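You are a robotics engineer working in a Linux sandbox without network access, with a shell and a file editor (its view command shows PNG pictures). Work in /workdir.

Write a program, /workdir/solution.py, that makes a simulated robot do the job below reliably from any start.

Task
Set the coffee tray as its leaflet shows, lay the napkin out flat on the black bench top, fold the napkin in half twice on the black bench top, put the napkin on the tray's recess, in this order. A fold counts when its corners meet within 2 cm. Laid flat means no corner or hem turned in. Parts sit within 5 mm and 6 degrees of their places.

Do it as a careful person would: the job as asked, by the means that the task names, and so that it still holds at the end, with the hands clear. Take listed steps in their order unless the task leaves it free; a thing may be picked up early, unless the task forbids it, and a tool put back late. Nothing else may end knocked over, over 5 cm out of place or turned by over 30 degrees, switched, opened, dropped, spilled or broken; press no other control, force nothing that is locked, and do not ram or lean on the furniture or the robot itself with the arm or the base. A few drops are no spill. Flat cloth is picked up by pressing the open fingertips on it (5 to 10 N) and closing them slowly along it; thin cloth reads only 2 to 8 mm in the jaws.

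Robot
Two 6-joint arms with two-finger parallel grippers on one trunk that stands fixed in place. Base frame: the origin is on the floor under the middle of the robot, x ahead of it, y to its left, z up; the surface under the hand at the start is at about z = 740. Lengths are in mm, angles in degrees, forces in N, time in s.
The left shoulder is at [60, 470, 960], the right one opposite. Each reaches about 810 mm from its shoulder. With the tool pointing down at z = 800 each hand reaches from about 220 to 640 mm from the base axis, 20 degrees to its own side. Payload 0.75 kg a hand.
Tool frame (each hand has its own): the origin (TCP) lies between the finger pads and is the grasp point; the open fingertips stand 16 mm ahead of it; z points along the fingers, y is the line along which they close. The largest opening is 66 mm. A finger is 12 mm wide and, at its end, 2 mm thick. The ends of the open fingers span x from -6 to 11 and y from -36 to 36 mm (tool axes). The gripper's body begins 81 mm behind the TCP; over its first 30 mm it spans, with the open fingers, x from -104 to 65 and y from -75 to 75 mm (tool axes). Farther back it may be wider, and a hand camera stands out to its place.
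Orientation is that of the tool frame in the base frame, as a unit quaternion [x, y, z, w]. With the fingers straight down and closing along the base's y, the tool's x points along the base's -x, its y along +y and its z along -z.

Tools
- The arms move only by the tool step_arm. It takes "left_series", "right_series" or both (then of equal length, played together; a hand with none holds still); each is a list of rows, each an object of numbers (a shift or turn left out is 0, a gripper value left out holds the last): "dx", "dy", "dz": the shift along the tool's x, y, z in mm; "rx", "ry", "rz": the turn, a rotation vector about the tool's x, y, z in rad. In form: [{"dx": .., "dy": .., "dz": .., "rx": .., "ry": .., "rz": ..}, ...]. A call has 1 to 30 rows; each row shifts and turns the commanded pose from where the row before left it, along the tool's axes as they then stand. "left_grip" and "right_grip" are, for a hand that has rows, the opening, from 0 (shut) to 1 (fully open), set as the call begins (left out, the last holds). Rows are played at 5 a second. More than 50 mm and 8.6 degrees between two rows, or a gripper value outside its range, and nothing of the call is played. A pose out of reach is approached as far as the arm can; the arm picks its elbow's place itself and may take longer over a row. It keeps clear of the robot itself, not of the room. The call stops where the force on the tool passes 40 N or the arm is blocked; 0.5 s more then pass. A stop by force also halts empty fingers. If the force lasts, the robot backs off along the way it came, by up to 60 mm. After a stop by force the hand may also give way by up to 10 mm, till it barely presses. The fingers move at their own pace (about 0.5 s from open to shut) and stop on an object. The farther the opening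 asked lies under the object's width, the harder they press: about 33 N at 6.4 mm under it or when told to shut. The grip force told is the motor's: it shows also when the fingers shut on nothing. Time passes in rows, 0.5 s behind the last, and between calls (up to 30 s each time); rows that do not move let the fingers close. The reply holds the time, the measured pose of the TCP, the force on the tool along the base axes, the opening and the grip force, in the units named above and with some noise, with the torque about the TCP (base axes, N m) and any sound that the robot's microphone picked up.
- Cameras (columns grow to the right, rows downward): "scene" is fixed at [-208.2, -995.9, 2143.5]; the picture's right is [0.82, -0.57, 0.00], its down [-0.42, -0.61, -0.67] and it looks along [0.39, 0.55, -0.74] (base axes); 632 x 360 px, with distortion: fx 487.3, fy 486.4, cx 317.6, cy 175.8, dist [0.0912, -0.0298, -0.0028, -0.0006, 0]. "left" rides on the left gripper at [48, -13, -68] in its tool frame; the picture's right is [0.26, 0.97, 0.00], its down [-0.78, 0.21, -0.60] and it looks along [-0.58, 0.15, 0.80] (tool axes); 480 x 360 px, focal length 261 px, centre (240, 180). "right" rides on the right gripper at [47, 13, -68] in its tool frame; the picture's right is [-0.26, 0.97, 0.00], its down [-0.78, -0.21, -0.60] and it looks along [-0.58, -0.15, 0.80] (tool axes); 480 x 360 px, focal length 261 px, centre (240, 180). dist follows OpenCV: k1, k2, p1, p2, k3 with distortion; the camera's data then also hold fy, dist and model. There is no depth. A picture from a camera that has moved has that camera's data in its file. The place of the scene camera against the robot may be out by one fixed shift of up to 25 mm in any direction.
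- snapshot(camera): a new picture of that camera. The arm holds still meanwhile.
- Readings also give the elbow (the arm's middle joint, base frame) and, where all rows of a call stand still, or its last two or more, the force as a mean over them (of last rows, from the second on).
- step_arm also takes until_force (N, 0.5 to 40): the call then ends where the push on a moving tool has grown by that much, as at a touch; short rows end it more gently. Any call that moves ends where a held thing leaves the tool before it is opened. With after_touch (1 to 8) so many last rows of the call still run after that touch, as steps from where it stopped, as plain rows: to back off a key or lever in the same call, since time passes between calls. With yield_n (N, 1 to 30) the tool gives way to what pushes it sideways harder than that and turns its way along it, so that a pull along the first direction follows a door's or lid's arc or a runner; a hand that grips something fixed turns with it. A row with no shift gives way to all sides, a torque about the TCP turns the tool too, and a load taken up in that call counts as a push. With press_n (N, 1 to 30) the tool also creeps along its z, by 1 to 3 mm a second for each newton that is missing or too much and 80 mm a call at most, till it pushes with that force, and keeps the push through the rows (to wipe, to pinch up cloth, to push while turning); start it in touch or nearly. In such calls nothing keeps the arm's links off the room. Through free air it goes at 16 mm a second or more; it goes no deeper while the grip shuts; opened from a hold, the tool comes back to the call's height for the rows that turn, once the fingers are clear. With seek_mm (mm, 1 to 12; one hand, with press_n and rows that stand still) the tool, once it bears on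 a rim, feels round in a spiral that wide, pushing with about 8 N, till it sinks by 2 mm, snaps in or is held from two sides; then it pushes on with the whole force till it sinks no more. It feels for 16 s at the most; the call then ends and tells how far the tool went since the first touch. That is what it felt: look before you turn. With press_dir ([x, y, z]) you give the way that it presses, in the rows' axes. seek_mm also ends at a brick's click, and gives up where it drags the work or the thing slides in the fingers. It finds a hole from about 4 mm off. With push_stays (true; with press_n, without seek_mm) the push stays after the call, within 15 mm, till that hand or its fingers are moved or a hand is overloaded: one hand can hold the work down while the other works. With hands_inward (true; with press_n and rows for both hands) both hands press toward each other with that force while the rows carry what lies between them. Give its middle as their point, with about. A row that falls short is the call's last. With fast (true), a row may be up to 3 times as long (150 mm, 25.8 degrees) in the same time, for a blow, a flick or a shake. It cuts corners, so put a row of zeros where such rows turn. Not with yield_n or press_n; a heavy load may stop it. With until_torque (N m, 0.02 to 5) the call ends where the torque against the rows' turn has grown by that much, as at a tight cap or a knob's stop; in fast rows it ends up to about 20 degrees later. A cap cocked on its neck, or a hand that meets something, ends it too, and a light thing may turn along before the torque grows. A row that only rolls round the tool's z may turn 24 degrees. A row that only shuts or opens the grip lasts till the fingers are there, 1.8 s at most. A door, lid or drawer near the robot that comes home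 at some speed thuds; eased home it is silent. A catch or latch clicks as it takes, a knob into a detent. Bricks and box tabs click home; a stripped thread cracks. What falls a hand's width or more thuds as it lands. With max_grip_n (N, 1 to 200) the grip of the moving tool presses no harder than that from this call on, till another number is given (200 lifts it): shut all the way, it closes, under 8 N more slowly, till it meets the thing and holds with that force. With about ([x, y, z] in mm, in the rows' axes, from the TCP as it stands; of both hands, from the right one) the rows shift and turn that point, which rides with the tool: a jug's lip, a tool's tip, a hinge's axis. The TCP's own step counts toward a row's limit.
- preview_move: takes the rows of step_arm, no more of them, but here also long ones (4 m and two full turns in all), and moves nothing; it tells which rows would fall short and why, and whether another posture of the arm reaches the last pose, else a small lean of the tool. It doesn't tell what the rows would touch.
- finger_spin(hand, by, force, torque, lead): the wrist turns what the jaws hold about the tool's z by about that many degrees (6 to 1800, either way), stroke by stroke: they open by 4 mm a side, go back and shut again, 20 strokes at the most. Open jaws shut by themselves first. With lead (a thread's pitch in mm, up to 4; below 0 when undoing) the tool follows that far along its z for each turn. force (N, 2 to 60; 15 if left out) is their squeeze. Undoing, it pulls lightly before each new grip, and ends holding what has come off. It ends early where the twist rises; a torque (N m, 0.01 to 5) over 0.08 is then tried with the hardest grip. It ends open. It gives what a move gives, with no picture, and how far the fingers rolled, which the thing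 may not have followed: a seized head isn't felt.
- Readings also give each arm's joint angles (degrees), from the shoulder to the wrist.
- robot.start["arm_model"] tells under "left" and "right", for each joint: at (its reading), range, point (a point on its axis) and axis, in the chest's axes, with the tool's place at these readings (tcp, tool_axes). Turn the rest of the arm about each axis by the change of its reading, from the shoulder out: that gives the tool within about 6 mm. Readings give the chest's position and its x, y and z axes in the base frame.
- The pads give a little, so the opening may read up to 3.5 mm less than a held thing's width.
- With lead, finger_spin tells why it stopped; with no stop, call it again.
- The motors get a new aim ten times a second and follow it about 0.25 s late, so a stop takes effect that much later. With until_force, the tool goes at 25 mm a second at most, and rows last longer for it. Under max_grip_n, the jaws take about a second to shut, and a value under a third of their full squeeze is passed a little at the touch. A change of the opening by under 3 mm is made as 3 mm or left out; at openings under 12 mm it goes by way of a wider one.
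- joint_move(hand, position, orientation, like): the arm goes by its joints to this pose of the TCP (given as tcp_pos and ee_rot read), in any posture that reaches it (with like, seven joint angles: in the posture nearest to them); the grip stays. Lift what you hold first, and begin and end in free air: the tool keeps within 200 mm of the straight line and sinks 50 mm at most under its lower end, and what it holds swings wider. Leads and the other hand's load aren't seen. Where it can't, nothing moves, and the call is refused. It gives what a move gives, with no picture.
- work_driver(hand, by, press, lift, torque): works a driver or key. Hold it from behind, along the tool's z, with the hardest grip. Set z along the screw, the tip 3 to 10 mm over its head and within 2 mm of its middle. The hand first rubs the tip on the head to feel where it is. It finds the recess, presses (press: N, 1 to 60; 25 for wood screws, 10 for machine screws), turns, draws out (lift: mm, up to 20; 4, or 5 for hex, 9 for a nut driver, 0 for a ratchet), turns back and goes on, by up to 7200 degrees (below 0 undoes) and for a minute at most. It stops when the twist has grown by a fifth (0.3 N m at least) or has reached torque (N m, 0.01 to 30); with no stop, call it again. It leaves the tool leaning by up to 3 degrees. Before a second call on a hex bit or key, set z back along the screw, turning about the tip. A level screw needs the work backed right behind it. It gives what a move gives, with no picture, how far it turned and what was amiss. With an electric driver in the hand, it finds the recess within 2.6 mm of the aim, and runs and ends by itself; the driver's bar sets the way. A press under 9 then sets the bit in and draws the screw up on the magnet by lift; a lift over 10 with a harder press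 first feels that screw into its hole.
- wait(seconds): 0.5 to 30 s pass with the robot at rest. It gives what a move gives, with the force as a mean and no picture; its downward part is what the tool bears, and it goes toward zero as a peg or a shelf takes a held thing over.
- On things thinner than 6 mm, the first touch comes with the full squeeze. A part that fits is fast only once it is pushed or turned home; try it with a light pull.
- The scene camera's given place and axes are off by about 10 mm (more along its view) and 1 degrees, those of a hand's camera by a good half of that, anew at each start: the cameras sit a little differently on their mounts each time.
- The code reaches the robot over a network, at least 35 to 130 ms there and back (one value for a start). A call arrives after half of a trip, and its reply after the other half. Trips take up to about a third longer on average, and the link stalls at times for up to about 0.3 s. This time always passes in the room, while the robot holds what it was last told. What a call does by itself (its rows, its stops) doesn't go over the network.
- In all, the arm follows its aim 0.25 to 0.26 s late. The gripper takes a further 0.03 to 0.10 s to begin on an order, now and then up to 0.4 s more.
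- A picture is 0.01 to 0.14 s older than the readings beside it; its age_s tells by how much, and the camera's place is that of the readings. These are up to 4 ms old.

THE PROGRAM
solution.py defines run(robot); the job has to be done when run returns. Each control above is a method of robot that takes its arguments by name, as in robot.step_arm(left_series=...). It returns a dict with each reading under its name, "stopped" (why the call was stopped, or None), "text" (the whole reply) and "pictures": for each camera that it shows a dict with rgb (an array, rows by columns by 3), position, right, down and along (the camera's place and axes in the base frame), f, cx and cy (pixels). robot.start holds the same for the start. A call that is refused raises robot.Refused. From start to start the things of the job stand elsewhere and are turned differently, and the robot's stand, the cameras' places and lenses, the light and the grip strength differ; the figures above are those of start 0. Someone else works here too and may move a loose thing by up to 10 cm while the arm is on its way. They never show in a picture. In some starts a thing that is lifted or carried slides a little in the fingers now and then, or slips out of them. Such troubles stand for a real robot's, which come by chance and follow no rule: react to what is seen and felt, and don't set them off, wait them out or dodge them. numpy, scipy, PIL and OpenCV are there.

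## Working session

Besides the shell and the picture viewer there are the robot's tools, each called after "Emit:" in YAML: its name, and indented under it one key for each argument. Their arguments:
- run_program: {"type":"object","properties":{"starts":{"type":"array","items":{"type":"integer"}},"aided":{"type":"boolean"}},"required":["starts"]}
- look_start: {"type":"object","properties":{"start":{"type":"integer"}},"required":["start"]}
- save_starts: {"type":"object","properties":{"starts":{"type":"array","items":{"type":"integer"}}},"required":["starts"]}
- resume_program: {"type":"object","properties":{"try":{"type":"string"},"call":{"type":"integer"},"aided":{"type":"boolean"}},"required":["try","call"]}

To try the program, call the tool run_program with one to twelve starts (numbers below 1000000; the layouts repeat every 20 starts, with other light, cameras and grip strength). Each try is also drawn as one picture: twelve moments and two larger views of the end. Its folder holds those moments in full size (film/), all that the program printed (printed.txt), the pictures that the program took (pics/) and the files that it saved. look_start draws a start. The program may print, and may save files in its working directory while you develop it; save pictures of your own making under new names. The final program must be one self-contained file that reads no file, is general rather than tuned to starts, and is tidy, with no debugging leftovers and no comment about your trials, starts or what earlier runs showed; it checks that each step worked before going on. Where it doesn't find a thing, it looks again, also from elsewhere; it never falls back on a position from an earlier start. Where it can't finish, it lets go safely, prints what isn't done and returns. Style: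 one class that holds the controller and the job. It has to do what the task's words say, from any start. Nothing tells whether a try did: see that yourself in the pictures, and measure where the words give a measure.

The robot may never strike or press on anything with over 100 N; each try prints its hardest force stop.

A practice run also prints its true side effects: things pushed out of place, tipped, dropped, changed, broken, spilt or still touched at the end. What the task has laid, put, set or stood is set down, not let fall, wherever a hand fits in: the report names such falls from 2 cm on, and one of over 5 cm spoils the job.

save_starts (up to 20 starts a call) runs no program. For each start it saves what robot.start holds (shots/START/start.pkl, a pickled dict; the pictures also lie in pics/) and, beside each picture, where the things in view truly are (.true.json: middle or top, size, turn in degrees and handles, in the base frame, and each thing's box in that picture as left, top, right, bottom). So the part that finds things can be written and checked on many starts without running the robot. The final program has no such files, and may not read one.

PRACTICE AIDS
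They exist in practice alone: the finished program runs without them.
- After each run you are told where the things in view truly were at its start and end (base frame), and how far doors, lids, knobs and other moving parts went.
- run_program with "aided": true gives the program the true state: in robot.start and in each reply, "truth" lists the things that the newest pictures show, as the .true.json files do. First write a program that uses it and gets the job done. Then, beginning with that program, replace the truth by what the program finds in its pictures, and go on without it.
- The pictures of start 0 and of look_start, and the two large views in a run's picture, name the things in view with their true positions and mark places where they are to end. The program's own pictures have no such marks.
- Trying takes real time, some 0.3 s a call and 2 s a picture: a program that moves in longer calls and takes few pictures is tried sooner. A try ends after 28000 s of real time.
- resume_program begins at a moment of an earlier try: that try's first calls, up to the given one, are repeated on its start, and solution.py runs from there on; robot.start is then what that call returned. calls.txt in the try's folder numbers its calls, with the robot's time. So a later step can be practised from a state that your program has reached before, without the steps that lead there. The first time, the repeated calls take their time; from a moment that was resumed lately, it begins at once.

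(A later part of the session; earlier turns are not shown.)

```bash
cd /workdir && cat src/50_napkin.py src/70_fold.py src/80_dev.py src/90_run.py
```

```text
    # ---------------------------------------------------------------- seeing the napkin

    def on_bench(self, u, v, height=0.0):
        """A point over the bench, counted from the near right corner of its free part."""
        return self.on_tray([BENCH_FREE[0, 0] + u, BENCH_FREE[0, 1] + v, BENCH_Z + height], self.bench)

    def napkin_view(self, view):
        """Takes the other hand and all that stands on the tray out of a picture's mask."""
        view.free = self.tray_free(view)
        other = OTHER[view.camera]
        position, axes = self.pose(other)
        for piece in self.finger_pieces(self.gap[other]) + [box_corners(*box) for box in BODY_BOXES]:
            self.blank(view, view.free, position + piece @ axes.T)
        return view

    def orange(self, view):
        """How much more orange than the bench each pixel of a picture is; against the tray's oak it takes more."""
        red, green, blue = np.moveaxis(view.rgb + 8, -1, 0)
        beside = view.free.copy()
        self.blank(view, beside, self.on_tray(box_corners([*-TRAY_HALF, BENCH_Z], [*TRAY_HALF, RIM_Z])))
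        tint = np.log(red / blue)
        grey = np.clip(np.percentile(np.append(tint[beside > 0], 0.0), 15) + 0.05, -0.2, 0.15)
        return np.where(beside > 0, 0.55 * (tint - grey), np.log(red / green) - 0.4 * grey - 0.3).astype(np.float32)

    def napkin_outline(self, views, reach_over=90.0, floor=BENCH_Z):
        """The napkin's outline, running anticlockwise; which of it is in sight; its middle; the share of it that shows."""
        grid = self.on_tray(self.level_grid(BENCH_FREE[0] - [40, reach_over], BENCH_FREE[1] + [0, 40], floor + 2, 1.0), self.bench)
        orange = np.full(grid.shape[:2], np.inf)
        self.mosaic = np.zeros(grid.shape) #DEV
        for view in views:
            seen, tint = self.from_above(view, view.free, grid) > 0.99, self.from_above(view, self.orange(view), grid)
            self.mosaic = np.where((seen & (tint < orange + 0.1))[..., None], self.from_above(view, view.rgb, grid), self.mosaic) #DEV
            orange = np.where(seen, np.minimum(orange, tint), orange)
        seen = np.isfinite(orange)
        cloth = ndimage.binary_opening(seen & (orange > 0.22), iterations=1)
        contours = cv2.findContours(cloth.astype(np.uint8), cv2.RETR_EXTERNAL, cv2.CHAIN_APPROX_NONE)[0]
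        contour = max(contours, key=cv2.contourArea, default=None)
        self.picture = np.dstack([cloth, seen, np.clip(np.where(seen, orange, 0), 0, 1)]) * 255.0, grid #DEV
        if contour is None or cv2.contourArea(contour) < 300:
            return None
        columns, rows = contour[:, 0].T
        points = ndimage.gaussian_filter1d(grid[rows, columns], 1.5, axis=0, mode="wrap")
        sighted = ndimage.binary_erosion(seen, iterations=3)[rows, columns]
        run = np.r_[0.0, np.cumsum(length(np.roll(points, -1, 0) - points))]
        even = np.arange(0, run[-1], 1.0)
        points = np.stack([np.interp(even, run[:-1], column) for column in points.T], 1)
        sighted = np.interp(even, run[:-1], sighted) > 0.99
        slices = np.cross(points, np.roll(points, -1, 0))[:, 2] / 2
        middle = at_height(slices @ (points + np.roll(points, -1, 0)) / (3 * slices.sum()), floor)
        order = slice(None, None, 1 if slices.sum() > 0 else -1)
        return Record(points=at_height_all(points[order], floor), sighted=sighted[order], middle=middle,
                      share=abs(slices.sum()) / NAPKIN ** 2)

    @staticmethod
    def napkin_corners(outline, reach=45):
        """The outline's corners, each with its tip, angle, inward direction and the straight runs beside it."""
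        points, count = outline.points, len(outline.points)
        before, after = (unit(np.roll(points, k, 0) - points) for k in (20, -20))
        bend = np.degrees(np.arctan2(np.cross(after, before)[:, 2], np.sum(before * after, 1))) % 360
        corners = []
        for index in np.flatnonzero((bend == ndimage.minimum_filter1d(bend, 31, mode="wrap")) & (bend < 140)):
            if not outline.sighted[(index + np.arange(-25, 26)) % count].all():
                continue
            sides, runs = [], []
            for way in (1, -1):
                side = points[(index + way * np.arange(5, min(300, count // 2))) % count]
                near = side[:reach - 5]
                along = np.linalg.svd(near - near.mean(0), full_matrices=False)[2][0]
                along *= np.sign(along @ (near[-1] - near[0]))
                astray = length(np.cross(side - near.mean(0), along)) > 4.0 + 0.07 * np.arange(len(side))
                sides.append((near.mean(0), along))
                runs.append(5 + int(astray.argmax() if astray.any() else len(side)))
            (a, along_a), (b, along_b) = sides
            angle = np.degrees(np.arccos(np.clip(along_a @ along_b, -1, 1)))
            meet = a + along_a * np.cross(b - a, along_b)[2] / max(np.cross(along_a, along_b)[2], 0.1)
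            tip = meet if length(meet - points[index]) < 6 else points[index]
            corners.append(Record(tip=at_height(tip, BENCH_Z), angle=angle, inward=unit(along_a + along_b), runs=runs,
                                  sides=(along_a, along_b), blunt=length(meet - points[index]), index=index))
        return corners

    @staticmethod
    def frame_of(outline):
        """The least rectangle around an outline.

        It has a middle, axes (away from the robot, and to the left), sizes along these, and corners from the near right
        one anticlockwise; `tips` are the outline's outermost points toward those corners.
        """
        axes = direction(wrap(cv2.minAreaRect(outline.points[:, :2].astype(np.float32))[2], 90) + np.array([0.0, 90.0]))
        local, signs = (outline.points - outline.middle) @ axes.T, np.array([[-1, -1], [1, -1], [1, 1], [-1, 1]])
        middle, size = outline.middle + 0.5 * (local.min(0) + local.max(0)) @ axes, np.ptp(local, axis=0)
        return Record(middle=middle, axes=axes, size=size, corners=middle + 0.5 * signs * size @ axes,
                      tips=outline.points[(local @ signs.T).argmax(0)], outward=unit(signs @ axes))

    def survey_napkin(self):
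        """The napkin's outline, seen from high above by the left hand."""
        middle, ways = (self.on_bench(215, 190), (-50, 25)) if self.gap["right"] > 20 else (self.on_bench(270, 240), (-20, 40))
        ways = sorted(ways, key=lambda way: abs(wrap(way - self.heading.get("left", 0))))
        for shift, reach_over in (([0, 0, 0], 90.0), ([-60, -90, 0], 240.0), ([30, 90, 0], 240.0)):
            views = [self.napkin_view(self.look_down("left", middle + shift, 470, way)) for way in ways]
            outline = self.napkin_outline(views, reach_over)
            self.draw("survey", outline, self.napkin_corners(outline) if outline else []); self.tell("survey %.2f" % (outline.share if outline else 0), self.on_bench(0, 0)) #DEV
            if outline and outline.share > 0.06:
                return outline
        raise self.Trouble("the napkin is not to be seen")

    def outline_near(self, hand, place, distance=270.0):
        """The part of the napkin's outline that a hand sees from near a place."""
        target = place - 20 * unit(at_height(place - self.shoulder(hand), 0))
        outline = self.napkin_outline([self.napkin_view(self.look_down(hand, target, distance))])
        self.draw("near" + hand[0], outline, self.napkin_corners(outline) if outline else [], [place]); self.tell("near", self.on_bench(0, 0)) #DEV
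        return outline

    def folded_outline(self, hand, place, distance):
        """The whole outline of the folded napkin, from two close pictures or, if it lies elsewhere, from more."""
        self.use(hand)
        for _ in range(3):
            outward = bearing(place - self.shoulder(hand))
            views = [self.napkin_view(self.look_down(hand, place, distance, outward + aside)) for aside in (-35, 35)]
            outline = self.napkin_outline(views, 240.0, place[2])
            self.draw("folded", outline); self.tell("folded", self.on_bench(0, 0)) #DEV
            if outline and outline.sighted.mean() > 0.93 and length(outline.middle - place) < 70:
                return outline
            place, distance = (outline.middle if outline else place), distance + 50
        self.use("left")
        return self.survey_napkin()

    # ---------------------------------------------------------------- folding

    def lower_corners(self):
        """The left and right corner that lie on the bench under the held half, as the left hand sees them; or None."""
        held, corners = self.tip("left"), []
        for heading, lean, outward in ((-110, 8, 135), (-58, -27, 225)):
            self.pivot("left", spin(lean * direction(-15)) @ tool_axes(heading))
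            self.heading["left"] = heading
            outline = self.napkin_outline([self.napkin_view(self.snap("left"))], reach_over=15.0)
            if outline is None:
                return None
            ahead = np.where(outline.points[:, 0] < held[0] - 50, outline.points @ direction(outward), -np.inf)
            index = int(ahead.argmax())
            self.draw("laid", outline, marks=[outline.points[index]]) #DEV
            if not outline.sighted[(index + np.arange(-8, 9)) % len(ahead)].all():
                return None
            corners.append(outline.points[index] + 2 * direction(outward))
        self.tell("view", self.on_bench(0, 0)); self.log("lower", (np.array(corners) - self.on_bench(0, 0))[:, :2].round().tolist(), round(length(corners[0] - corners[1]))) #DEV
        return corners

    def fold_once(self, spacing=250.0):
        """Folds the napkin, held by its near corners, by laying down its lower half and turning back over it."""
        for attempt, splay in enumerate((45.0, 25.0, 60.0)):
            stroke = ((50, 200), (0, 305), (0, 300), (0, 295), (50, 240), (165, 125))
            if not self.hoist(spacing, [(u, self.home()[1], z, 90.0) for u, z in stroke], (-splay, splay - 180)):
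                return False
            corners = self.lower_corners()
            if corners and abs(length(corners[0] - corners[1]) - NAPKIN) < 18 + 5 * attempt:
                break
        else:
            corners = None
        self.mark("view%d" % self.robot.n) #DEV
        if corners is None:
            self.lay_down(1, spacing)
            return False
        middle, line = np.mean(corners, 0), bearing(corners[0] - corners[1])
        for stroke, step in ((((125, 115), (100, 92), (75, 70)), 26.0), (((60, 58), (45, 45), (32, 20), (27, 7)), 14.0)):
            self.carry({hand: [(middle + back * direction(line - 90) - side * spacing / 2 * direction(line) + z * UP,
                                line - 90 + 45 * side) for back, z in stroke] for hand, side in SIDE.items()}, step, rest=2)
        self.tell("down", self.on_bench(0, 0)) #DEV
        held = all(map(self.holds_cloth, SIDE))
        self.ease_off(SIDE)
        return held

    def folded_to(self, outline, size):
        """Whether an outline is a clean rectangle of this size."""
        frame = self.frame_of(outline)
        missing = length(frame.corners - frame.tips)
        self.log("SHAPE", frame.size.round(), missing.round(), "fill %.3f" % (outline.share * NAPKIN ** 2 / frame.size.prod()), "turn", round(bearing(frame.axes[0])), "true", self.corner_gaps()) #DEV
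        return bool(np.all(np.abs(frame.size - size) < 14) and missing.max() < 22)

    def fold_again(self, outline):
        """Folds the strip in half: lifted by its middle line, its halves hang side by side and are laid down together."""
        frame = self.frame_of(outline)
        point, way = frame.middle + [-10, 3] @ frame.axes, bearing(frame.axes[0])
        if not self.pinch("left", point, way, getattr(self, "gap2", 56), 7):
            return False
        self.tell("mid", self.on_bench(0, 0)) #DEV
        stroke = ((330, 190), (250, 124), (80, 15), (50, 8))
        self.carry({"left": [(point + 120 * UP, way), (point + 190 * UP, way), (self.on_bench(120, *stroke[0]), 0)]}, rest=2)
        self.tell("hang", self.on_bench(0, 0)) #DEV
        self.carry({"left": [(self.on_bench(120, v, z), 0) for v, z in stroke[1:]]}, rest=2)
        held = self.holds_cloth("left")
        self.let_go("left")
        return held

    def fold_twice(self, outline):
        """Folds the flat napkin twice; gives its outline then, or None where a fold has gone amiss."""
        outline = self.present(outline)
        if not (outline and self.take_two_corners(outline, 90) and self.fold_once()):
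            return None
        self.put_down()
        self.mark("f1_%d" % self.robot.n) #DEV
        outline = self.folded_outline("left", self.on_bench(110, 180), 350)
        if not (self.folded_to(outline, (NAPKIN / 2, NAPKIN)) and self.fold_again(outline)):
            return None
        self.mark("f2_%d" % self.robot.n) #DEV
        outline = self.folded_outline("left", self.on_bench(125, 120), 270)
        self.look_down("left", self.frame_of(outline).corners[3] + [20, -20, 0], 170) #DEV
        return outline if self.folded_to(outline, NAPKIN / 2) else None

    # ---------------------------------------------------------------- the napkin's way to the tray

    def lift_to_recess(self, hand, outline):
        """Takes the folded napkin by the crease that faces the tray, and draws it over the rim into the recess."""
        frame = self.frame_of(outline)
        back, crease, left = frame.axes[1], bearing(frame.axes[0]), direction(90 + self.estimate[TRAY_POSE][2])
        point = frame.middle - (frame.size[1] / 2 - 20) * back
        goal = self.on_tray([RECESS_U, -36.0, RECESS_Z])
        if not self.pinch(hand, point, crease, 40, 10):
            self.let_go(hand)
            return
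        way = bearing(left) - 90
        self.carry({hand: [(point + 30 * UP - 10 * back, crease), (point + 50 * UP - 35 * back, crease),
                           (goal + 70 * left + 42 * UP, way)]}, rest=1)
        self.carry({hand: [(goal + 15 * left + 20 * UP, way), (goal + 10 * UP, way)]}, step=14, rest=2)
        self.let_go(hand)

    def put_in_recess(self, outline):
        """Brings the folded napkin to the middle of the recess; tells whether it lies there, still folded."""
        middle = self.on_tray([RECESS_U, 0.0, RECESS_Z])
        hand = "left" if length((middle - self.shoulder("left"))[:2]) < 670 else "right"
        for attempt in range(5):
            self.use(hand)
            off = self.to_tray(outline.middle)[:2] - [RECESS_U, 0.0]
            self.log("OFF", off.round()) #DEV
            if length(off) < 14 + 2 * attempt:
                return True
            if off[1] > TRAY_HALF[1] - 30:
                self.lift_to_recess(hand, outline)
            else:
                self.shift_napkin(outline, at_height(middle - outline.middle, 0), hand, RECESS_Z)
            outline = self.folded_outline(hand, middle, 280)
            if not self.folded_to(outline, NAPKIN / 2):
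                return False
        return False

    def do_napkin(self):
        """Lays the napkin flat, folds it and puts it on the tray, beginning anew where a step goes amiss."""
        for attempt in range(5):
            self.done = [step for step in self.done if step in PARTS]
            outline = self.lay_flat()
            self.done.append("flat")
            self.mark("flat%d" % self.robot.n) #DEV
            outline = self.fold_twice(outline)
            if outline:
                self.done.append("folded")
                if self.put_in_recess(outline):
                    self.done.append("placed")
                    return
        raise self.Trouble("the napkin's folds did not come out")

    # ---------------------------------------------------------------- the whole job

    def leave(self):
        """Sets down whatever the hands still hold, and takes them clear."""
        for hand in SIDE:
            if 15 < self.gap[hand] < OPENING - 4 and self.reply[hand + "_gripper_force"] > 5:
                self.line_to(hand, at_height(self.pose(hand)[0], BENCH_Z + 15), step=6, until_force=12)
                self.release(hand, OPENING)
        if self.estimate[TRAY_POSE].any():
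            self.put_down()
        self.park("left")

    def work(self):
        """Does the job, and prints how it stands."""
        try:
            self.locate_tray()
            for hand in SIDE:
                self.calibrate_arm(hand)
                self.park(hand)
            self.set_tray()
            self.do_napkin()
        except (self.Trouble, self.robot.Refused) as trouble:
            print("Stopped:", trouble)
        self.leave()
        steps = {**{name: "setting the " + name for name in PARTS}, "flat": "laying the napkin flat",
                 "folded": "folding the napkin", "placed": "putting the napkin on the recess"}
        undone = [words for step, words in steps.items() if step not in self.done]
        print("Not done: %s." % ", ".join(undone) if undone else "The tray is set, and the folded napkin lies on its recess.")
    def log(self, *a): #DEV
        print("%6.1f #%d" % (self.reply.get("time_s", 0), getattr(self.robot, "n", 0)), *a, file=open("log.txt", "a")) #DEV
    def peek(self, tag, camera="scene"): #DEV
        r = self.robot.snapshot(camera=camera) #DEV
        cv2.imwrite("peek_%03d_%s.png" % (self.robot.n, tag), np.asarray(r["pictures"][camera]["rgb"])[..., ::-1]) #DEV
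        for t in r.get("truth") or []: #DEV
            if t["name"] == "napkin": self.log("TRUTH", tag, np.array(t["own_corners"]).astype(int).tolist(), t["lies_open"], t["top_z"]) #DEV
    def mark(self, tag, **extra): #DEV
        save(self, self.robot, tag, **extra) #DEV
    def draw(self, tag, outline, corners=(), marks=()): #DEV
        im, grid = self.picture #DEV
        im = np.where(im[..., 1:2] > 0, self.mosaic[..., ::-1] * 1.3, 0).clip(0, 255).astype(np.uint8).copy() #DEV
        px = lambda p: tuple(int(round(v)) for v in (self.to_tray(p) - self.to_tray(grid[0, 0]))[1::-1]) #DEV
        for p, s in zip(outline.points[::3], outline.sighted[::3]) if outline else (): cv2.circle(im, px(p), 0, (0, 255, 0) if s else (255, 0, 255)) #DEV
        for k in corners: #DEV
            cv2.line(im, px(k.tip), px(k.tip + 22 * k.inward), (255, 255, 0)) #DEV
            cv2.putText(im, "%d %d/%d" % (k.angle, *k.runs), px(k.tip), 0, 0.45, (255, 255, 255)) #DEV
        for p in marks: cv2.circle(im, px(p), 3, (255, 0, 0), -1) #DEV
        cv2.imwrite("map_%03d_%s.png" % (self.robot.n, tag), im) #DEV
    def truth(self, name="napkin"): #DEV
        return next((t for t in self.reply.get("truth") or [] if name in t["name"]), None) #DEV
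    def tell(self, tag, origin=(0, 0, 0)): #DEV
        t = self.truth() #DEV
        if t: self.log("TRUTH", tag, (np.array(t["own_corners"]) - origin).astype(int).tolist(), t["lies_open"], t["top_z"]) #DEV
    def true_part(self, name): #DEV
        LONG = dict(glass='small water glass', dish='brass candle dish', pumpkin='mini pumpkin', pot='red sugar pot', jug='little cream jug', saucer='little saucer', cup='green coffee cup', lid='wooden sugar lid', candle='night light candle') #DEV
        t, tray = self.truth(LONG[name]), self.truth("oak coffee tray") #DEV
        if tray: self.true_tray = tray #DEV
        if not t or not hasattr(self, "true_tray"): return None #DEV
        yaw = t["yaw"] + {"jug": 180, "pumpkin": 90}.get(name, 0) #DEV
        c = np.array([*t["centre"][:2], t["foot_top_z"][0]]) - (8.5 * direction(yaw) if name == "cup" else 0) #DEV
        ty = wrap(self.true_tray["yaw"], 90) #DEV
        return self.on_tray(self.to_tray(c, [*self.true_tray["centre"][:2], ty])), yaw - ty + self.estimate[36], t["tilt"] #DEV
    def miss_of(self, part): #DEV
        t = self.true_part(part.name) #DEV
        return t and "%s y%s t%d" % ((t[0] - part.foot).round(1), "" if part.yaw is None else round(wrap(t[1] - part.yaw, PARTS[part.name].period)), t[2]) #DEV
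    def check_parts(self): #DEV
        for n, p in self.parts.items(): #DEV
            t = self.true_part(n) #DEV
            if t and (length(t[0] - p.foot) > 4.5 or t[2] > 3): self.log("!! OFF", n, self.miss_of(p)) #DEV
    def corner_gaps(self): #DEV
        t = self.truth() #DEV
        if t: C = np.array(t["own_corners"]); return sorted(round(length(a - b)) for a, b in itertools.combinations(C, 2)) #DEV
    def draw_air(self, view, grid, rows, columns): #DEV
        im = self.from_above(view, view.rgb, grid)[..., ::-1].clip(0, 255).astype(np.uint8).copy(); m = np.zeros(im.shape[:2], np.uint8); m[rows, columns] = 1 #DEV
        cv2.drawContours(im, cv2.findContours(m, cv2.RETR_EXTERNAL, cv2.CHAIN_APPROX_NONE)[0], -1, (0, 255, 0)); cv2.imwrite("air_%03d_low.png" % self.robot.n, im) #DEV


def run(robot):
    CoffeeTrayJob(robot).work()
```

```bash
cd /workdir && cat src/20_camera.py src/40_room.py; cat exp/common.py exp/n3.py exp/n1.py
```

```text
    # ---------------------------------------------------------------- pictures

    @staticmethod
    def given_pose(picture):
        axes = np.stack([picture["right"], picture["down"], picture["along"]], 1)
        return np.array(picture["position"], float), Rotation.from_matrix(axes).as_matrix()

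    def make_view(self, camera, picture):
        eye, axes = self.given_pose(picture)
        rgb = cv2.GaussianBlur(np.asarray(picture["rgb"], np.float32), (0, 0), 0.7)
        view = Record(camera=camera, rgb=rgb, eye=eye, axes=axes, dist=picture.get("dist"),
                      focal=np.array([picture["f"], picture.get("fy", picture["f"])]),
                      centre=np.array([picture["cx"], picture["cy"]]) - 0.5,
                      free=np.ones(rgb.shape[:2], np.float32))
        if camera in SIDE:
            tool = axes @ self.mount[camera][1].T
            view.q, view.gap = self.inverse(camera, eye - tool @ self.mount[camera][0], tool), self.gap[camera]
            self.place_view(view)
        return view

    def snap(self, camera):
        return self.make_view(camera, self.robot.snapshot(camera=camera)["pictures"][camera])

    def camera_pose(self, hand, q, errors):
        position, axes = self.true_pose(hand, q, errors)
        eye, eye_axes = self.camera_on_tool(hand, errors)
        return position + axes @ eye, axes @ eye_axes

    def place_view(self, view):
        """Brings a hand camera's pose, and the mask of what its fingers leave free, up to the calibration."""
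        view.tool = self.true_pose(view.camera, view.q)
        view.eye, view.axes = self.camera_pose(view.camera, view.q, self.estimate[ERRORS[view.camera]])
        view.free = np.ones(view.rgb.shape[:2], np.float32)
        for piece in self.finger_pieces(view.gap):
            self.blank(view, view.free, view.tool[0] + piece @ view.tool[1].T)

    @staticmethod
    def project(view, points, pose=None):
        """Pixels of points; those behind the camera land far outside the picture."""
        eye, axes = pose or (view.eye, view.axes)
        local = (points - eye) @ axes
        xy = local[..., :2] / np.maximum(local[..., 2:], 1e-3)
        if view.dist is not None:
            k1, k2, p1, p2, k3 = view.dist
            x, y = xy[..., 0], xy[..., 1]
            r2 = np.minimum(x * x + y * y, 1.0)
            radial = 1 + r2 * (k1 + r2 * (k2 + r2 * k3))
            xy = np.stack([x * radial + 2 * p1 * x * y + p2 * (r2 + 2 * x * x),
                           y * radial + 2 * p2 * x * y + p1 * (r2 + 2 * y * y)], -1)
        return xy * view.focal + view.centre

    def blank(self, view, mask, points, grow=3):
        """Clears the convex outline of these points in a mask."""
        points = points[(points - view.eye) @ view.axes[:, 2] > 4]
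        if len(points) > 2:
            hull = cv2.convexHull(np.clip(self.project(view, points), -5000, 5000).round().astype(np.int32))
            cv2.fillConvexPoly(mask, hull, 0)
            if grow:
                cv2.polylines(mask, [hull], True, 0, 2 * grow)

    def from_above(self, view, image, grid, outside=0.0):
        """An image resampled at a grid of points in the room."""
        return sample(image, self.project(view, grid), outside)

    @staticmethod
    def level_grid(low, high, z, pitch):
        """Points of a level rectangle; the first index runs along x, the second along y."""
        x, y = np.meshgrid(np.arange(low[0], high[0], pitch), np.arange(low[1], high[1], pitch), indexing="ij")
        return np.stack([x, y, np.full(x.shape, z)], -1)

    def across(self, view, points, tangents, outward, pose):
        """Pixels of points on an edge, and the edge's outward normals in the picture."""
        pixels = self.project(view, points, pose)
        along = unit(self.project(view, points + 0.1 * tangents, pose) - pixels)
        normals = along[:, ::-1] * [-1, 1]
        side = np.sum((self.project(view, points + 0.1 * outward, pose) - pixels) * normals, 1)
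        return pixels, normals * np.where(side < 0, -1, 1)[:, None]

    @staticmethod
    def profiles(image, free, pixels, normals, reach):
        """Slopes of an image per pixel along lines across an edge, the offsets, and where they are seen."""
        offsets = np.arange(-np.ceil(reach) - 1, np.ceil(reach) + 1.1, 0.5)
        lines = pixels[:, None] + offsets[:, None] * normals[:, None]
        return np.gradient(sample(image, lines), 0.5, axis=1), offsets, sample(free, lines) > 0.99

    @staticmethod
    def peaks(response, offsets, seen, least):
        """Offset of the strongest response on each line, and whether it is a clear one."""
        response = np.where(ndimage.minimum_filter1d(seen, 3, axis=1, mode="constant"), response, -np.inf)
        best = np.clip(response.argmax(1), 1, len(offsets) - 2)
        a, b, c = (np.maximum(response[np.arange(len(best)), best + k], -1e3) for k in (-1, 0, 1))
        found = (b > least) & (a > -1e3) & (c > -1e3) & seen[:, len(offsets) // 2]
        return offsets[best] + 0.5 * np.clip(0.5 * (a - c) / np.minimum(a - 2 * b + c, -1e-6), -0.5, 0.5), found

    def aim(self, hand, target, distance, axes):
        """Tool position at which the hand's camera looks at a target from this distance."""
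        eye, eye_axes = self.camera_on_tool(hand)
        return target - axes @ (eye + distance * eye_axes[:, 2])

    def look_down(self, hand, target, distance, heading=None, least_tilt=-24):
        """Takes a picture of a place from as steeply above it as the arm allows, with a heading near the given one."""
        outward = bearing(target - self.shoulder(hand))
        aside = 0.0 if heading is None else wrap(heading - outward)
        for share, tilt in itertools.product((1.0, 0.7, 0.4, 0.0), range(least_tilt, 45, 4)):
            axes = tool_axes(outward + share * aside, tilt)
            position = self.aim(hand, target, distance, axes)
            position[2] = max(position[2], BENCH_Z + 125)
            if self.reaches(hand, position, axes, 5) and min(self.clearance(position, axes, OPENING),
                                                             self.room_beside(hand, position, axes)) > 25:
                self.swing_to(hand, position, axes, gap=OPENING, rest=3)
                self.heading[hand] = outward + share * aside
                return self.snap(hand)
        return self.look_down(hand, target + 0.1 * at_height([400.0, 0.0] - target[:2], 0), distance + 15, heading, least_tilt)

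    # ---------------------------------------------------------------- keeping clear

    @staticmethod
    def skin(corners, pitch):
        """Points on the faces of a six-sided piece, given by its corners in the order of `box_corners`."""
        cube = corners.reshape(2, 2, 2, 3)
        counts = [int(length(np.diff(cube, axis=k)).max() / pitch) + 2 for k in range(3)]
        shares = np.stack(np.meshgrid(*[np.linspace(0, 1, n) for n in counts], indexing="ij"), -1).reshape(-1, 3)
        shares = shares[np.any((shares == 0) | (shares == 1), 1)]
        a, b, c = (np.stack([1 - share, share], 1) for share in shares.T)
        return np.einsum("ni,nj,nk,ijkl->nl", a, b, c, cube)

    def gripper_skin(self, gap):
        """Points on the gripper's surface in the tool frame: those of the fingers, and those of the body."""
        key = round(gap)
        if key not in self.skins:
            self.skins[key] = (np.vstack([self.skin(piece, 7.0) for piece in self.finger_pieces(key)]),
                               np.vstack([self.skin(box_corners(*box), 14.0) for box in BODY_BOXES]))
        return self.skins[key]

    def room_around(self, points, spared=(), tray=True):
        """Least distance of these points from the fixtures, the tray and all parts but the spared ones."""
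        if not self.estimate[TRAY_POSE].any():
            return np.inf
        u, v, z = self.to_tray(points, self.bench).T
        room = min((WALL_U - u).min(), np.maximum(v - CLUTTER_V, z - CLUTTER_Z).min(),
                   *(np.maximum(0.89 * (foot - u) + 0.45 * (z - BENCH_Z), side * (end - v)).min() for foot, end, side in LEAFLETS))
        if tray:
            local = self.to_tray(points)
            rim = np.where(local[:, 0] > PLATE_U + 3, PLATE_Z, RIM_Z)
            room = min(room, np.maximum((np.abs(local[:, :2]) - TRAY_HALF).max(1), z - rim).min())
        for name, part in self.parts.items():
            if name not in spared:
                room = min(room, self.distance_to(self.posts(part), points))
        return room

    def clearance(self, position, axes, gap, spared=(), over_tray=False):
        """Room around the gripper; its fingers may come near the spared parts, the bench and, if so told, the tray."""
        fingers, body = (position + points @ axes.T for points in self.gripper_skin(gap))
        return min(self.room_around(fingers, spared, not over_tray), self.room_around(body), body[:, 2].min() - BENCH_Z)

    def room_beside(self, hand, position, axes):
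        """Distance of a gripper at this pose from the other gripper, its wrist included."""
        other = OTHER[hand]
        there, there_axes = self.pose(other)
        if length(position - 120 * axes[:, 2] - there + 120 * there_axes[:, 2]) > 380:
            return np.inf
        points = (position + np.vstack(self.gripper_skin(OPENING)) @ axes.T - there) @ there_axes
        boxes = [(piece.min(0), piece.max(0)) for piece in self.finger_pieces(self.gap[other])] + list(BODY_BOXES)
        return min(length(np.maximum(np.maximum(low - points, points - high), 0)).min() for low, high in boxes)

    @staticmethod
    def posts(part):
        """Upright cylinders that hold a part, each as x, y, radius and top."""
        spec = PARTS[part.name]
        posts = [[*part.foot[:2], spec.radius, part.foot[2] + spec.height]]
        if spec.lug and part.yaw is None:
            posts[0][2] = sum(spec.lug)
        elif spec.lug:
            posts.append([*(part.foot + spec.lug[0] * direction(part.yaw))[:2], spec.lug[1], posts[0][3]])
        return np.array(posts)

    @staticmethod
    def distance_to(posts, points):
        return min(np.maximum(np.hypot(points[:, 0] - x, points[:, 1] - y) - radius, points[:, 2] - top).min()
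                   for x, y, radius, top in posts)

    def part_hull(self, part):
        """Points around a part."""
        ring = direction(np.arange(0, 360, 30))
        return np.vstack([[x, y, z] + 1.04 * radius * ring for x, y, radius, top in self.posts(part)
                          for z in (part.foot[2], top)])
class X:
    def __init__(s,J,robot): s.J=J; s.robot=robot; s.ty=round((J.estimate[35]+72)/100)*100-72
    def W(s,p):
        "truth -> calibrated world"
        return s.J.on_tray(np.array(p,float)-[460,s.ty,0])
    def tc(s): return s.W(s.J.truth()['own_corners'])
    def uv(s,tag):
        J=s.J; o=J.on_bench(0,0); t=J.truth(); J.log(tag,(s.tc()-o).round().astype(int).tolist(),t['lies_open'],t['top_z']-740,'tips',[(J.tip(h)-o).round().astype(int).tolist() for h in('right','left')],[J.gap[h] for h in('right','left')])
def begin(robot):
    "calibrated job with virtual parts"
    import os,json
    robot=Rec(robot)
    if os.environ.get('DRY'):
        J,_=restore(CoffeeTrayJob,robot,*os.environ['DRY'].split())
        return J,X(J,robot)
    key=lambda s:'%.0f %.0f %.0f'%tuple(np.round(s['pictures']['scene']['position']))
    known=json.load(open('/workdir/dev/cal.json'))
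    if key(robot.start) in known:
        J,_=restore(CoffeeTrayJob,robot,known[key(robot.start)],'cal'); J.note(robot.start); J.command=dict(J.reading); J.adrift=set(SIDE); J.heading={}
        J.park('right')
    else:
        J=CoffeeTrayJob(robot); J.locate_tray()
        for h in SIDE: J.calibrate_arm(h); J.park(h)
        J.done=list(PARTS); J.parts={n:J.place_of(n) for n in PARTS}; J.mark('cal')
    return J,X(J,robot)
def variant():
    import os
    L=open('/workdir/dev/queue.txt').read().split('\n')
    if not os.environ.get('DRY'): open('/workdir/dev/queue.txt','w').write('\n'.join(L[1:]))
    return L[0].split()
def spread4(x,tag):
    C=x.tc(); x.uv(tag); x.J.log(tag,'SPREAD',round(max(length(a-b) for a in C for b in C)))
exec(open('/workdir/exp/common.py').read())
class Budget(Exception): pass
LIMIT=[100]
_survey=CoffeeTrayJob.survey_napkin
def survey(J):
    o=_survey(J)
    if J.robot.n>LIMIT[0]: raise Budget()
    return o
CoffeeTrayJob.survey_napkin=survey
_holds=CoffeeTrayJob.holds_cloth
def holds(J,hand):
    t=J.truth()
    if hand=='right' and t and J.gap[hand]<15 and not _holds(J,hand): return min(length(np.array(t['own_corners'])-J.tip(hand)))<40
    return _holds(J,hand)
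CoffeeTrayJob.holds_cloth=holds
def run(robot):
    import traceback,os
    J,x=begin(robot); J.log('TY',x.ty)
    if os.environ.get('DRY'):
        CoffeeTrayJob.smooth_out=lambda J,o:(o,False); LIMIT[0]=220; low=CoffeeTrayJob.lowest_corner; CoffeeTrayJob.offered_corner=lambda J,o:None
        CoffeeTrayJob.lowest_corner=lambda J:(low(J),J.tip('left')+[20,10,-350])[1]
        sv=CoffeeTrayJob.survey_napkin
        def sv2(J): o=sv(J); o.share=.5; return o
        CoffeeTrayJob.survey_napkin=sv2
    try: J.lay_flat(); J.mark('flat%d'%J.robot.n); J.log('RESULT flat')
    except Budget: J.log('RESULT budget')
    except Exception: J.log('RESULT',traceback.format_exc()[-600:])
exec(open('/workdir/exp/common.py').read())
class Budget(Exception): pass
LIMIT=[430]
_put_down=CoffeeTrayJob.put_down
def put_down(J):
    if J.robot.n>LIMIT[0]: raise Budget()
    _put_down(J)
CoffeeTrayJob.put_down=put_down
def run(robot):
    import traceback
    J,x=begin(robot); J.gap2=(50,56)[int(abs(robot.start['left_tcp_pos'][0])*10)%2]; J.log('TY',x.ty,'gap2',J.gap2)
    try: J.do_napkin(); J.log('RESULT done')
    except Budget: J.log('RESULT budget')
    except Exception: J.log('RESULT',traceback.format_exc()[-600:])
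    LIMIT[0]=9999; J.leave()
```

```bash
cd /workdir; cat /tmp/air.py; ls runs/090_start0 runs/090_start0/* | head -70
```

```text
import sys; sys.path.insert(0,'/workdir/dev')
from replay import *
from lib import restore
class R0:
    start={}; n=0
    def note(s,*a,**k): pass
def put(J,h,pos,axes): J.reading[h]=J.forward(h,J.joints_for(h,pos,axes))
for run in ('088_start2','088_start0','088_start13'):
    J,_=restore(CoffeeTrayJob,R0(),run,'cal'); J.gap={'left':2,'right':66}
    top=J.on_bench(110, np.clip(195 - J.on_bench(0, 0)[1], 50, 150), 680)
    p,ax=J.leaning('left',top,bearing(top-J.shoulder('left'))); put(J,'left',p,ax); print(run,top.round(),(p+ax@TIP-top).round(),J.joints('left').round())
    for aside in (22,-22):
        axes = tool_axes(bearing(top - J.shoulder("right")) + aside, 48); pos=J.aim("right", top - 330 * UP, 310, axes)
        print('  view',pos.round(),J.joints_for('right',pos,axes).round(),J.reaches('right',pos,axes),round(min(999,J.room_beside('right',pos,axes))))
    for h in (230,400):
      for off in (-60,60):
        point=top-h*UP+off*unit(at_height(top-J.shoulder('right'),0)); way=bearing(point-J.shoulder('right')); axes=tool_axes(way,125); at=point-55*axes[:,2]-10*UP
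        q=J.joints_for('right',point,axes)
        print('  catch',h,off,q.round(),J.joints_for('right',at,axes).round(),'miss',round(length(J.true_pose('right',q)[0]-point)),'clr',round(J.clearance(at,axes,66)),round(min(999,J.room_beside('right',point,axes))),'back',J.joints_for('right',*J.leaning('right',point-20*UP,way)).round())
runs/090_start0/air_020_low.png
runs/090_start0/air_022_low.png
runs/090_start0/air_026_low.png
runs/090_start0/air_028_low.png
runs/090_start0/air_031_low.png
runs/090_start0/air_033_low.png
runs/090_start0/air_061_low.png
runs/090_start0/air_063_low.png
runs/090_start0/air_066_low.png
runs/090_start0/air_068_low.png
runs/090_start0/air_072_low.png
runs/090_start0/air_074_low.png
runs/090_start0/air_093_low.png
runs/090_start0/air_095_low.png
runs/090_start0/air_098_low.png
runs/090_start0/air_100_low.png
runs/090_start0/air_103_low.png
runs/090_start0/air_105_low.png
runs/090_start0/calls.txt
runs/090_start0/ck_c41.pkl
runs/090_start0/ck_c7.pkl
runs/090_start0/ck_c82.pkl
runs/090_start0/film.png
runs/090_start0/log.pkl
runs/090_start0/log.txt
runs/090_start0/map_007_survey.png
runs/090_start0/map_041_survey.png
runs/090_start0/map_082_survey.png
runs/090_start0/map_113_survey.png
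runs/090_start0/printed.txt
runs/090_start0/solution.py

runs/090_start0:
air_020_low.png
air_022_low.png
air_026_low.png
air_028_low.png
air_031_low.png
air_033_low.png
air_061_low.png
air_063_low.png
air_066_low.png
air_068_low.png
air_072_low.png
air_074_low.png
air_093_low.png
air_095_low.png
air_098_low.png
air_100_low.png
air_103_low.png
air_105_low.png
calls.txt
ck_c41.pkl
ck_c7.pkl
ck_c82.pkl
film
film.png
log.pkl
log.txt
map_007_survey.png
map_041_survey.png
map_082_survey.png
map_113_survey.png
pics
printed.txt
solution.py

runs/090_start0/film:
00_0s.png
01_18s.png
```

```bash
cd /workdir && cat dev/all.py dev/f.sh dev/go.sh; python3 dev/all.py 8 0.7 "air_*" 090; python3 -c "
from PIL import Image; print(Image.open('/tmp/m.png').size)"
```

```text
"all.py cols scale pattern rundir... : one row per run of its maps matching pattern"
import sys,glob,re,cv2,numpy as np
cols,scale,pat=int(sys.argv[1]),float(sys.argv[2]),sys.argv[3]; rows=[]
D=[d for a in sys.argv[4:] for d in sorted(glob.glob('/workdir/runs/%s*'%a),key=lambda d:int(d.split('start')[1]))]
for d in D:
    M=sorted([m for m in glob.glob(d+'/map_*') if re.search(pat,m.split('/')[-1])],key=lambda m:int(re.search(r'map_(\d+)',m)[1])); row=[]
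    for m in M[:cols]:
        im=cv2.imread(m)[10:440,50:510]
        im=cv2.resize(im,None,fx=scale,fy=scale,interpolation=cv2.INTER_AREA); cv2.putText(im,d.split('start')[1]+' '+m.split('map_')[1][:-4],(2,im.shape[0]-4),0,.4,(0,255,255)); row.append(im)
    if row: rows.append(np.hstack(row+[0*row[0]]*(cols-len(row))))
cv2.imwrite('/tmp/m.png',np.vstack(rows))
#!/bin/bash
# f.sh pattern RUN... : terse lines
p=$1; shift
for r in "$@"; do for d in /workdir/runs/${r}_*; do echo "== $(basename $d)"; grep -hE "$p" $d/log.txt | grep -v CHECKPOINT | sed -E 's/^ *[0-9.]+ //;s/, /,/g;s/np.float64//g;s/np.int64//g;s/([1-9][0-9]*\.[0-9])[0-9]*/\1/g;s/(\b0\.[0-9][0-9])[0-9]*/\1/g;s/\.0\b//g;s/tips \[\[[-0-9]+,-3[0-9]+,2[0-9]+\],/L[/' | cut -c1-${W:-150}; done; done
#!/bin/bash
# go.sh exp/X.py : build and dry-run on a flat napkin
cd /workdir; python3 dev/build.py $1; DRY="048_start7 flat" timeout 500 python3 dev/dry.py 048_start7 158 2>&1 | tail -${2:-4}
(1878, 1168)Traceback (most recent call last):
  File "/workdir/dev/all.py", line 11, in <module>
    cv2.imwrite('/tmp/m.png',np.vstack(rows))
                             ~~~~~~~~~^^^^^^
    return _nx.concatenate(arrs, 0, dtype=dtype, casting=casting)
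           ~~~~~~~~~~~~~~~^^^^^^^^^^^^^^^^^^^^^^^^^^^^^^^^^^^^^^^
ValueError: need at least one array to concatenate
```

```bash
cd /workdir && cat > /tmp/airm.py <<'E'
import glob,cv2,numpy as np,re,sys
rows=[]
for d in sorted(glob.glob('/workdir/runs/%s_start*'%sys.argv[1]),key=lambda d:int(d.split('start')[1])):
    M=sorted(glob.glob(d+'/air_*'))[:12]; row=[]
    for m in M:
        im=cv2.resize(cv2.imread(m),None,fx=.5,fy=.5,interpolation=cv2.INTER_AREA); cv2.putText(im,d.split('start')[1]+' '+m.split('air_')[1][:3],(2,12),0,.4,(0,255,255)); row.append(im)
    if row: rows.append(np.hstack(row+[0*row[0]]*(12-len(row))))
cv2.imwrite('/tmp/m.png',np.vstack(rows))
E
python3 /tmp/airm.py 090; W=170 dev/f.sh "lowest|REFUSED" 090 | grep -v REFUSED | head -70; grep -h REFUSED runs/090_start0/log.txt | head -2
```

```text
== 090_start0
#22 lowest [  67.   29. -233.] 0.1
#28 lowest [  55.   36. -258.] 1.1
#33 lowest [   8.   47. -287.] 5.5
#63 lowest [  15.  -20. -246.] 19.5
#68 lowest [   8.  -30. -252.] 10.2
#74 lowest [  57.   12. -277.] 1.3
#95 lowest [ -19.  -25. -299.] 22.5
#100 lowest [ -12.  -28. -307.] 23.6
#105 lowest [  44.   -8. -343.] 5.2
== 090_start1
#20 lowest [  -1.   27. -297.] 4.3
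#25 lowest [  -4.   22. -321.] 1.7
#30 lowest [ -18.   -3. -342.] 0.7
#53 lowest [ -31.  -31. -238.] 7.4
#58 lowest [   1.  -48. -243.] 2.7
#63 lowest [  25.  -13. -260.] 3.3
#85 lowest [  21.  -15. -207.] 4.6
#91 lowest [  -8.  -21. -209.] 25
#96 lowest [  19.   29. -225.] 18.8
== 090_start13
#20 lowest [  24.   12. -277.] 5
#27 lowest [  10.   26. -264.] 38
#32 lowest [  14.  -40. -304.] 6.2
#54 lowest [  58.  -28. -192.] 0
#60 lowest [  56.   49. -278.] 1
#66 lowest [  35.   -9. -309.] 11.8
#99 lowest [  25.  -21. -368.] 2.7
#104 lowest [  11.  -40. -374.] 0.3
#109 lowest [  28.  -46. -376.] 5.2
== 090_start2
#20 lowest [  -3.   62. -226.] 1.4
#25 lowest [  -1.   52. -246.] 1
#30 lowest [  14.   63. -273.] 0.2
#52 lowest [ -10.  -31. -286.] 29
#57 lowest [ -17.  -59. -320.] 8.3
#62 lowest [  63.   25. -336.] 0.9
#82 lowest [ -35.   30. -407.] 1.4
#87 lowest [ -48.   23. -402.] 3.1
#92 lowest [ -55.   21. -393.] 2.9
== 090_start3
#21 lowest [  32.  -29. -308.] 9.6
#27 lowest [ -11.   17. -325.] 16.2
#32 lowest [ -16.  -12. -356.] 7.4
#53 lowest [  44.  -40. -263.] 3.1
#58 lowest [  50.  -26. -278.] 4.1
#63 lowest [  61.  -18. -294.] 2.7
#86 lowest [ -19.  -69. -286.] 5.3
#91 lowest [  55.  -11. -313.] 0.7
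#96 lowest [  60.   62. -335.] 1.6
== 090_start4
#21 lowest [  52.   -8. -286.] 7.6
#26 lowest [  29.    1. -294.] 11.2
#31 lowest [  -6.   -3. -335.] 20.1
#52 lowest [   1.    6. -275.] 0.1
#57 lowest [  -5.  -11. -271.] 7.3
#62 lowest [  -1.  -26. -262.] 8.2
#83 lowest [  52.   15. -152.] 0.2
#88 lowest [  20.   66. -172.] 0.2
#94 lowest [  21.   75. -193.] 0.7
== 090_start5
#20 lowest [ -20.  -32. -223.] 6.6
#25 lowest [   7.   27. -267.] 0.9
#30 lowest [  -7.   24. -289.] 0.6
#52 lowest [  39.  -35. -288.] 15.9
#57 lowest [ -38.   33. -314.] 6.3
#62 lowest [ -42.   11. -334.] 5.9
#83 lowest [ -30.  -64. -294.] 0.3
#89 lowest [  63.   -4. -288.] 4.1
#94 lowest [  39.   52. -325.] 5.8
  46.2 #23 REFUSED it found no way there; nothing moved
  57.0 #28 REFUSED it found no way there; nothing moved
```

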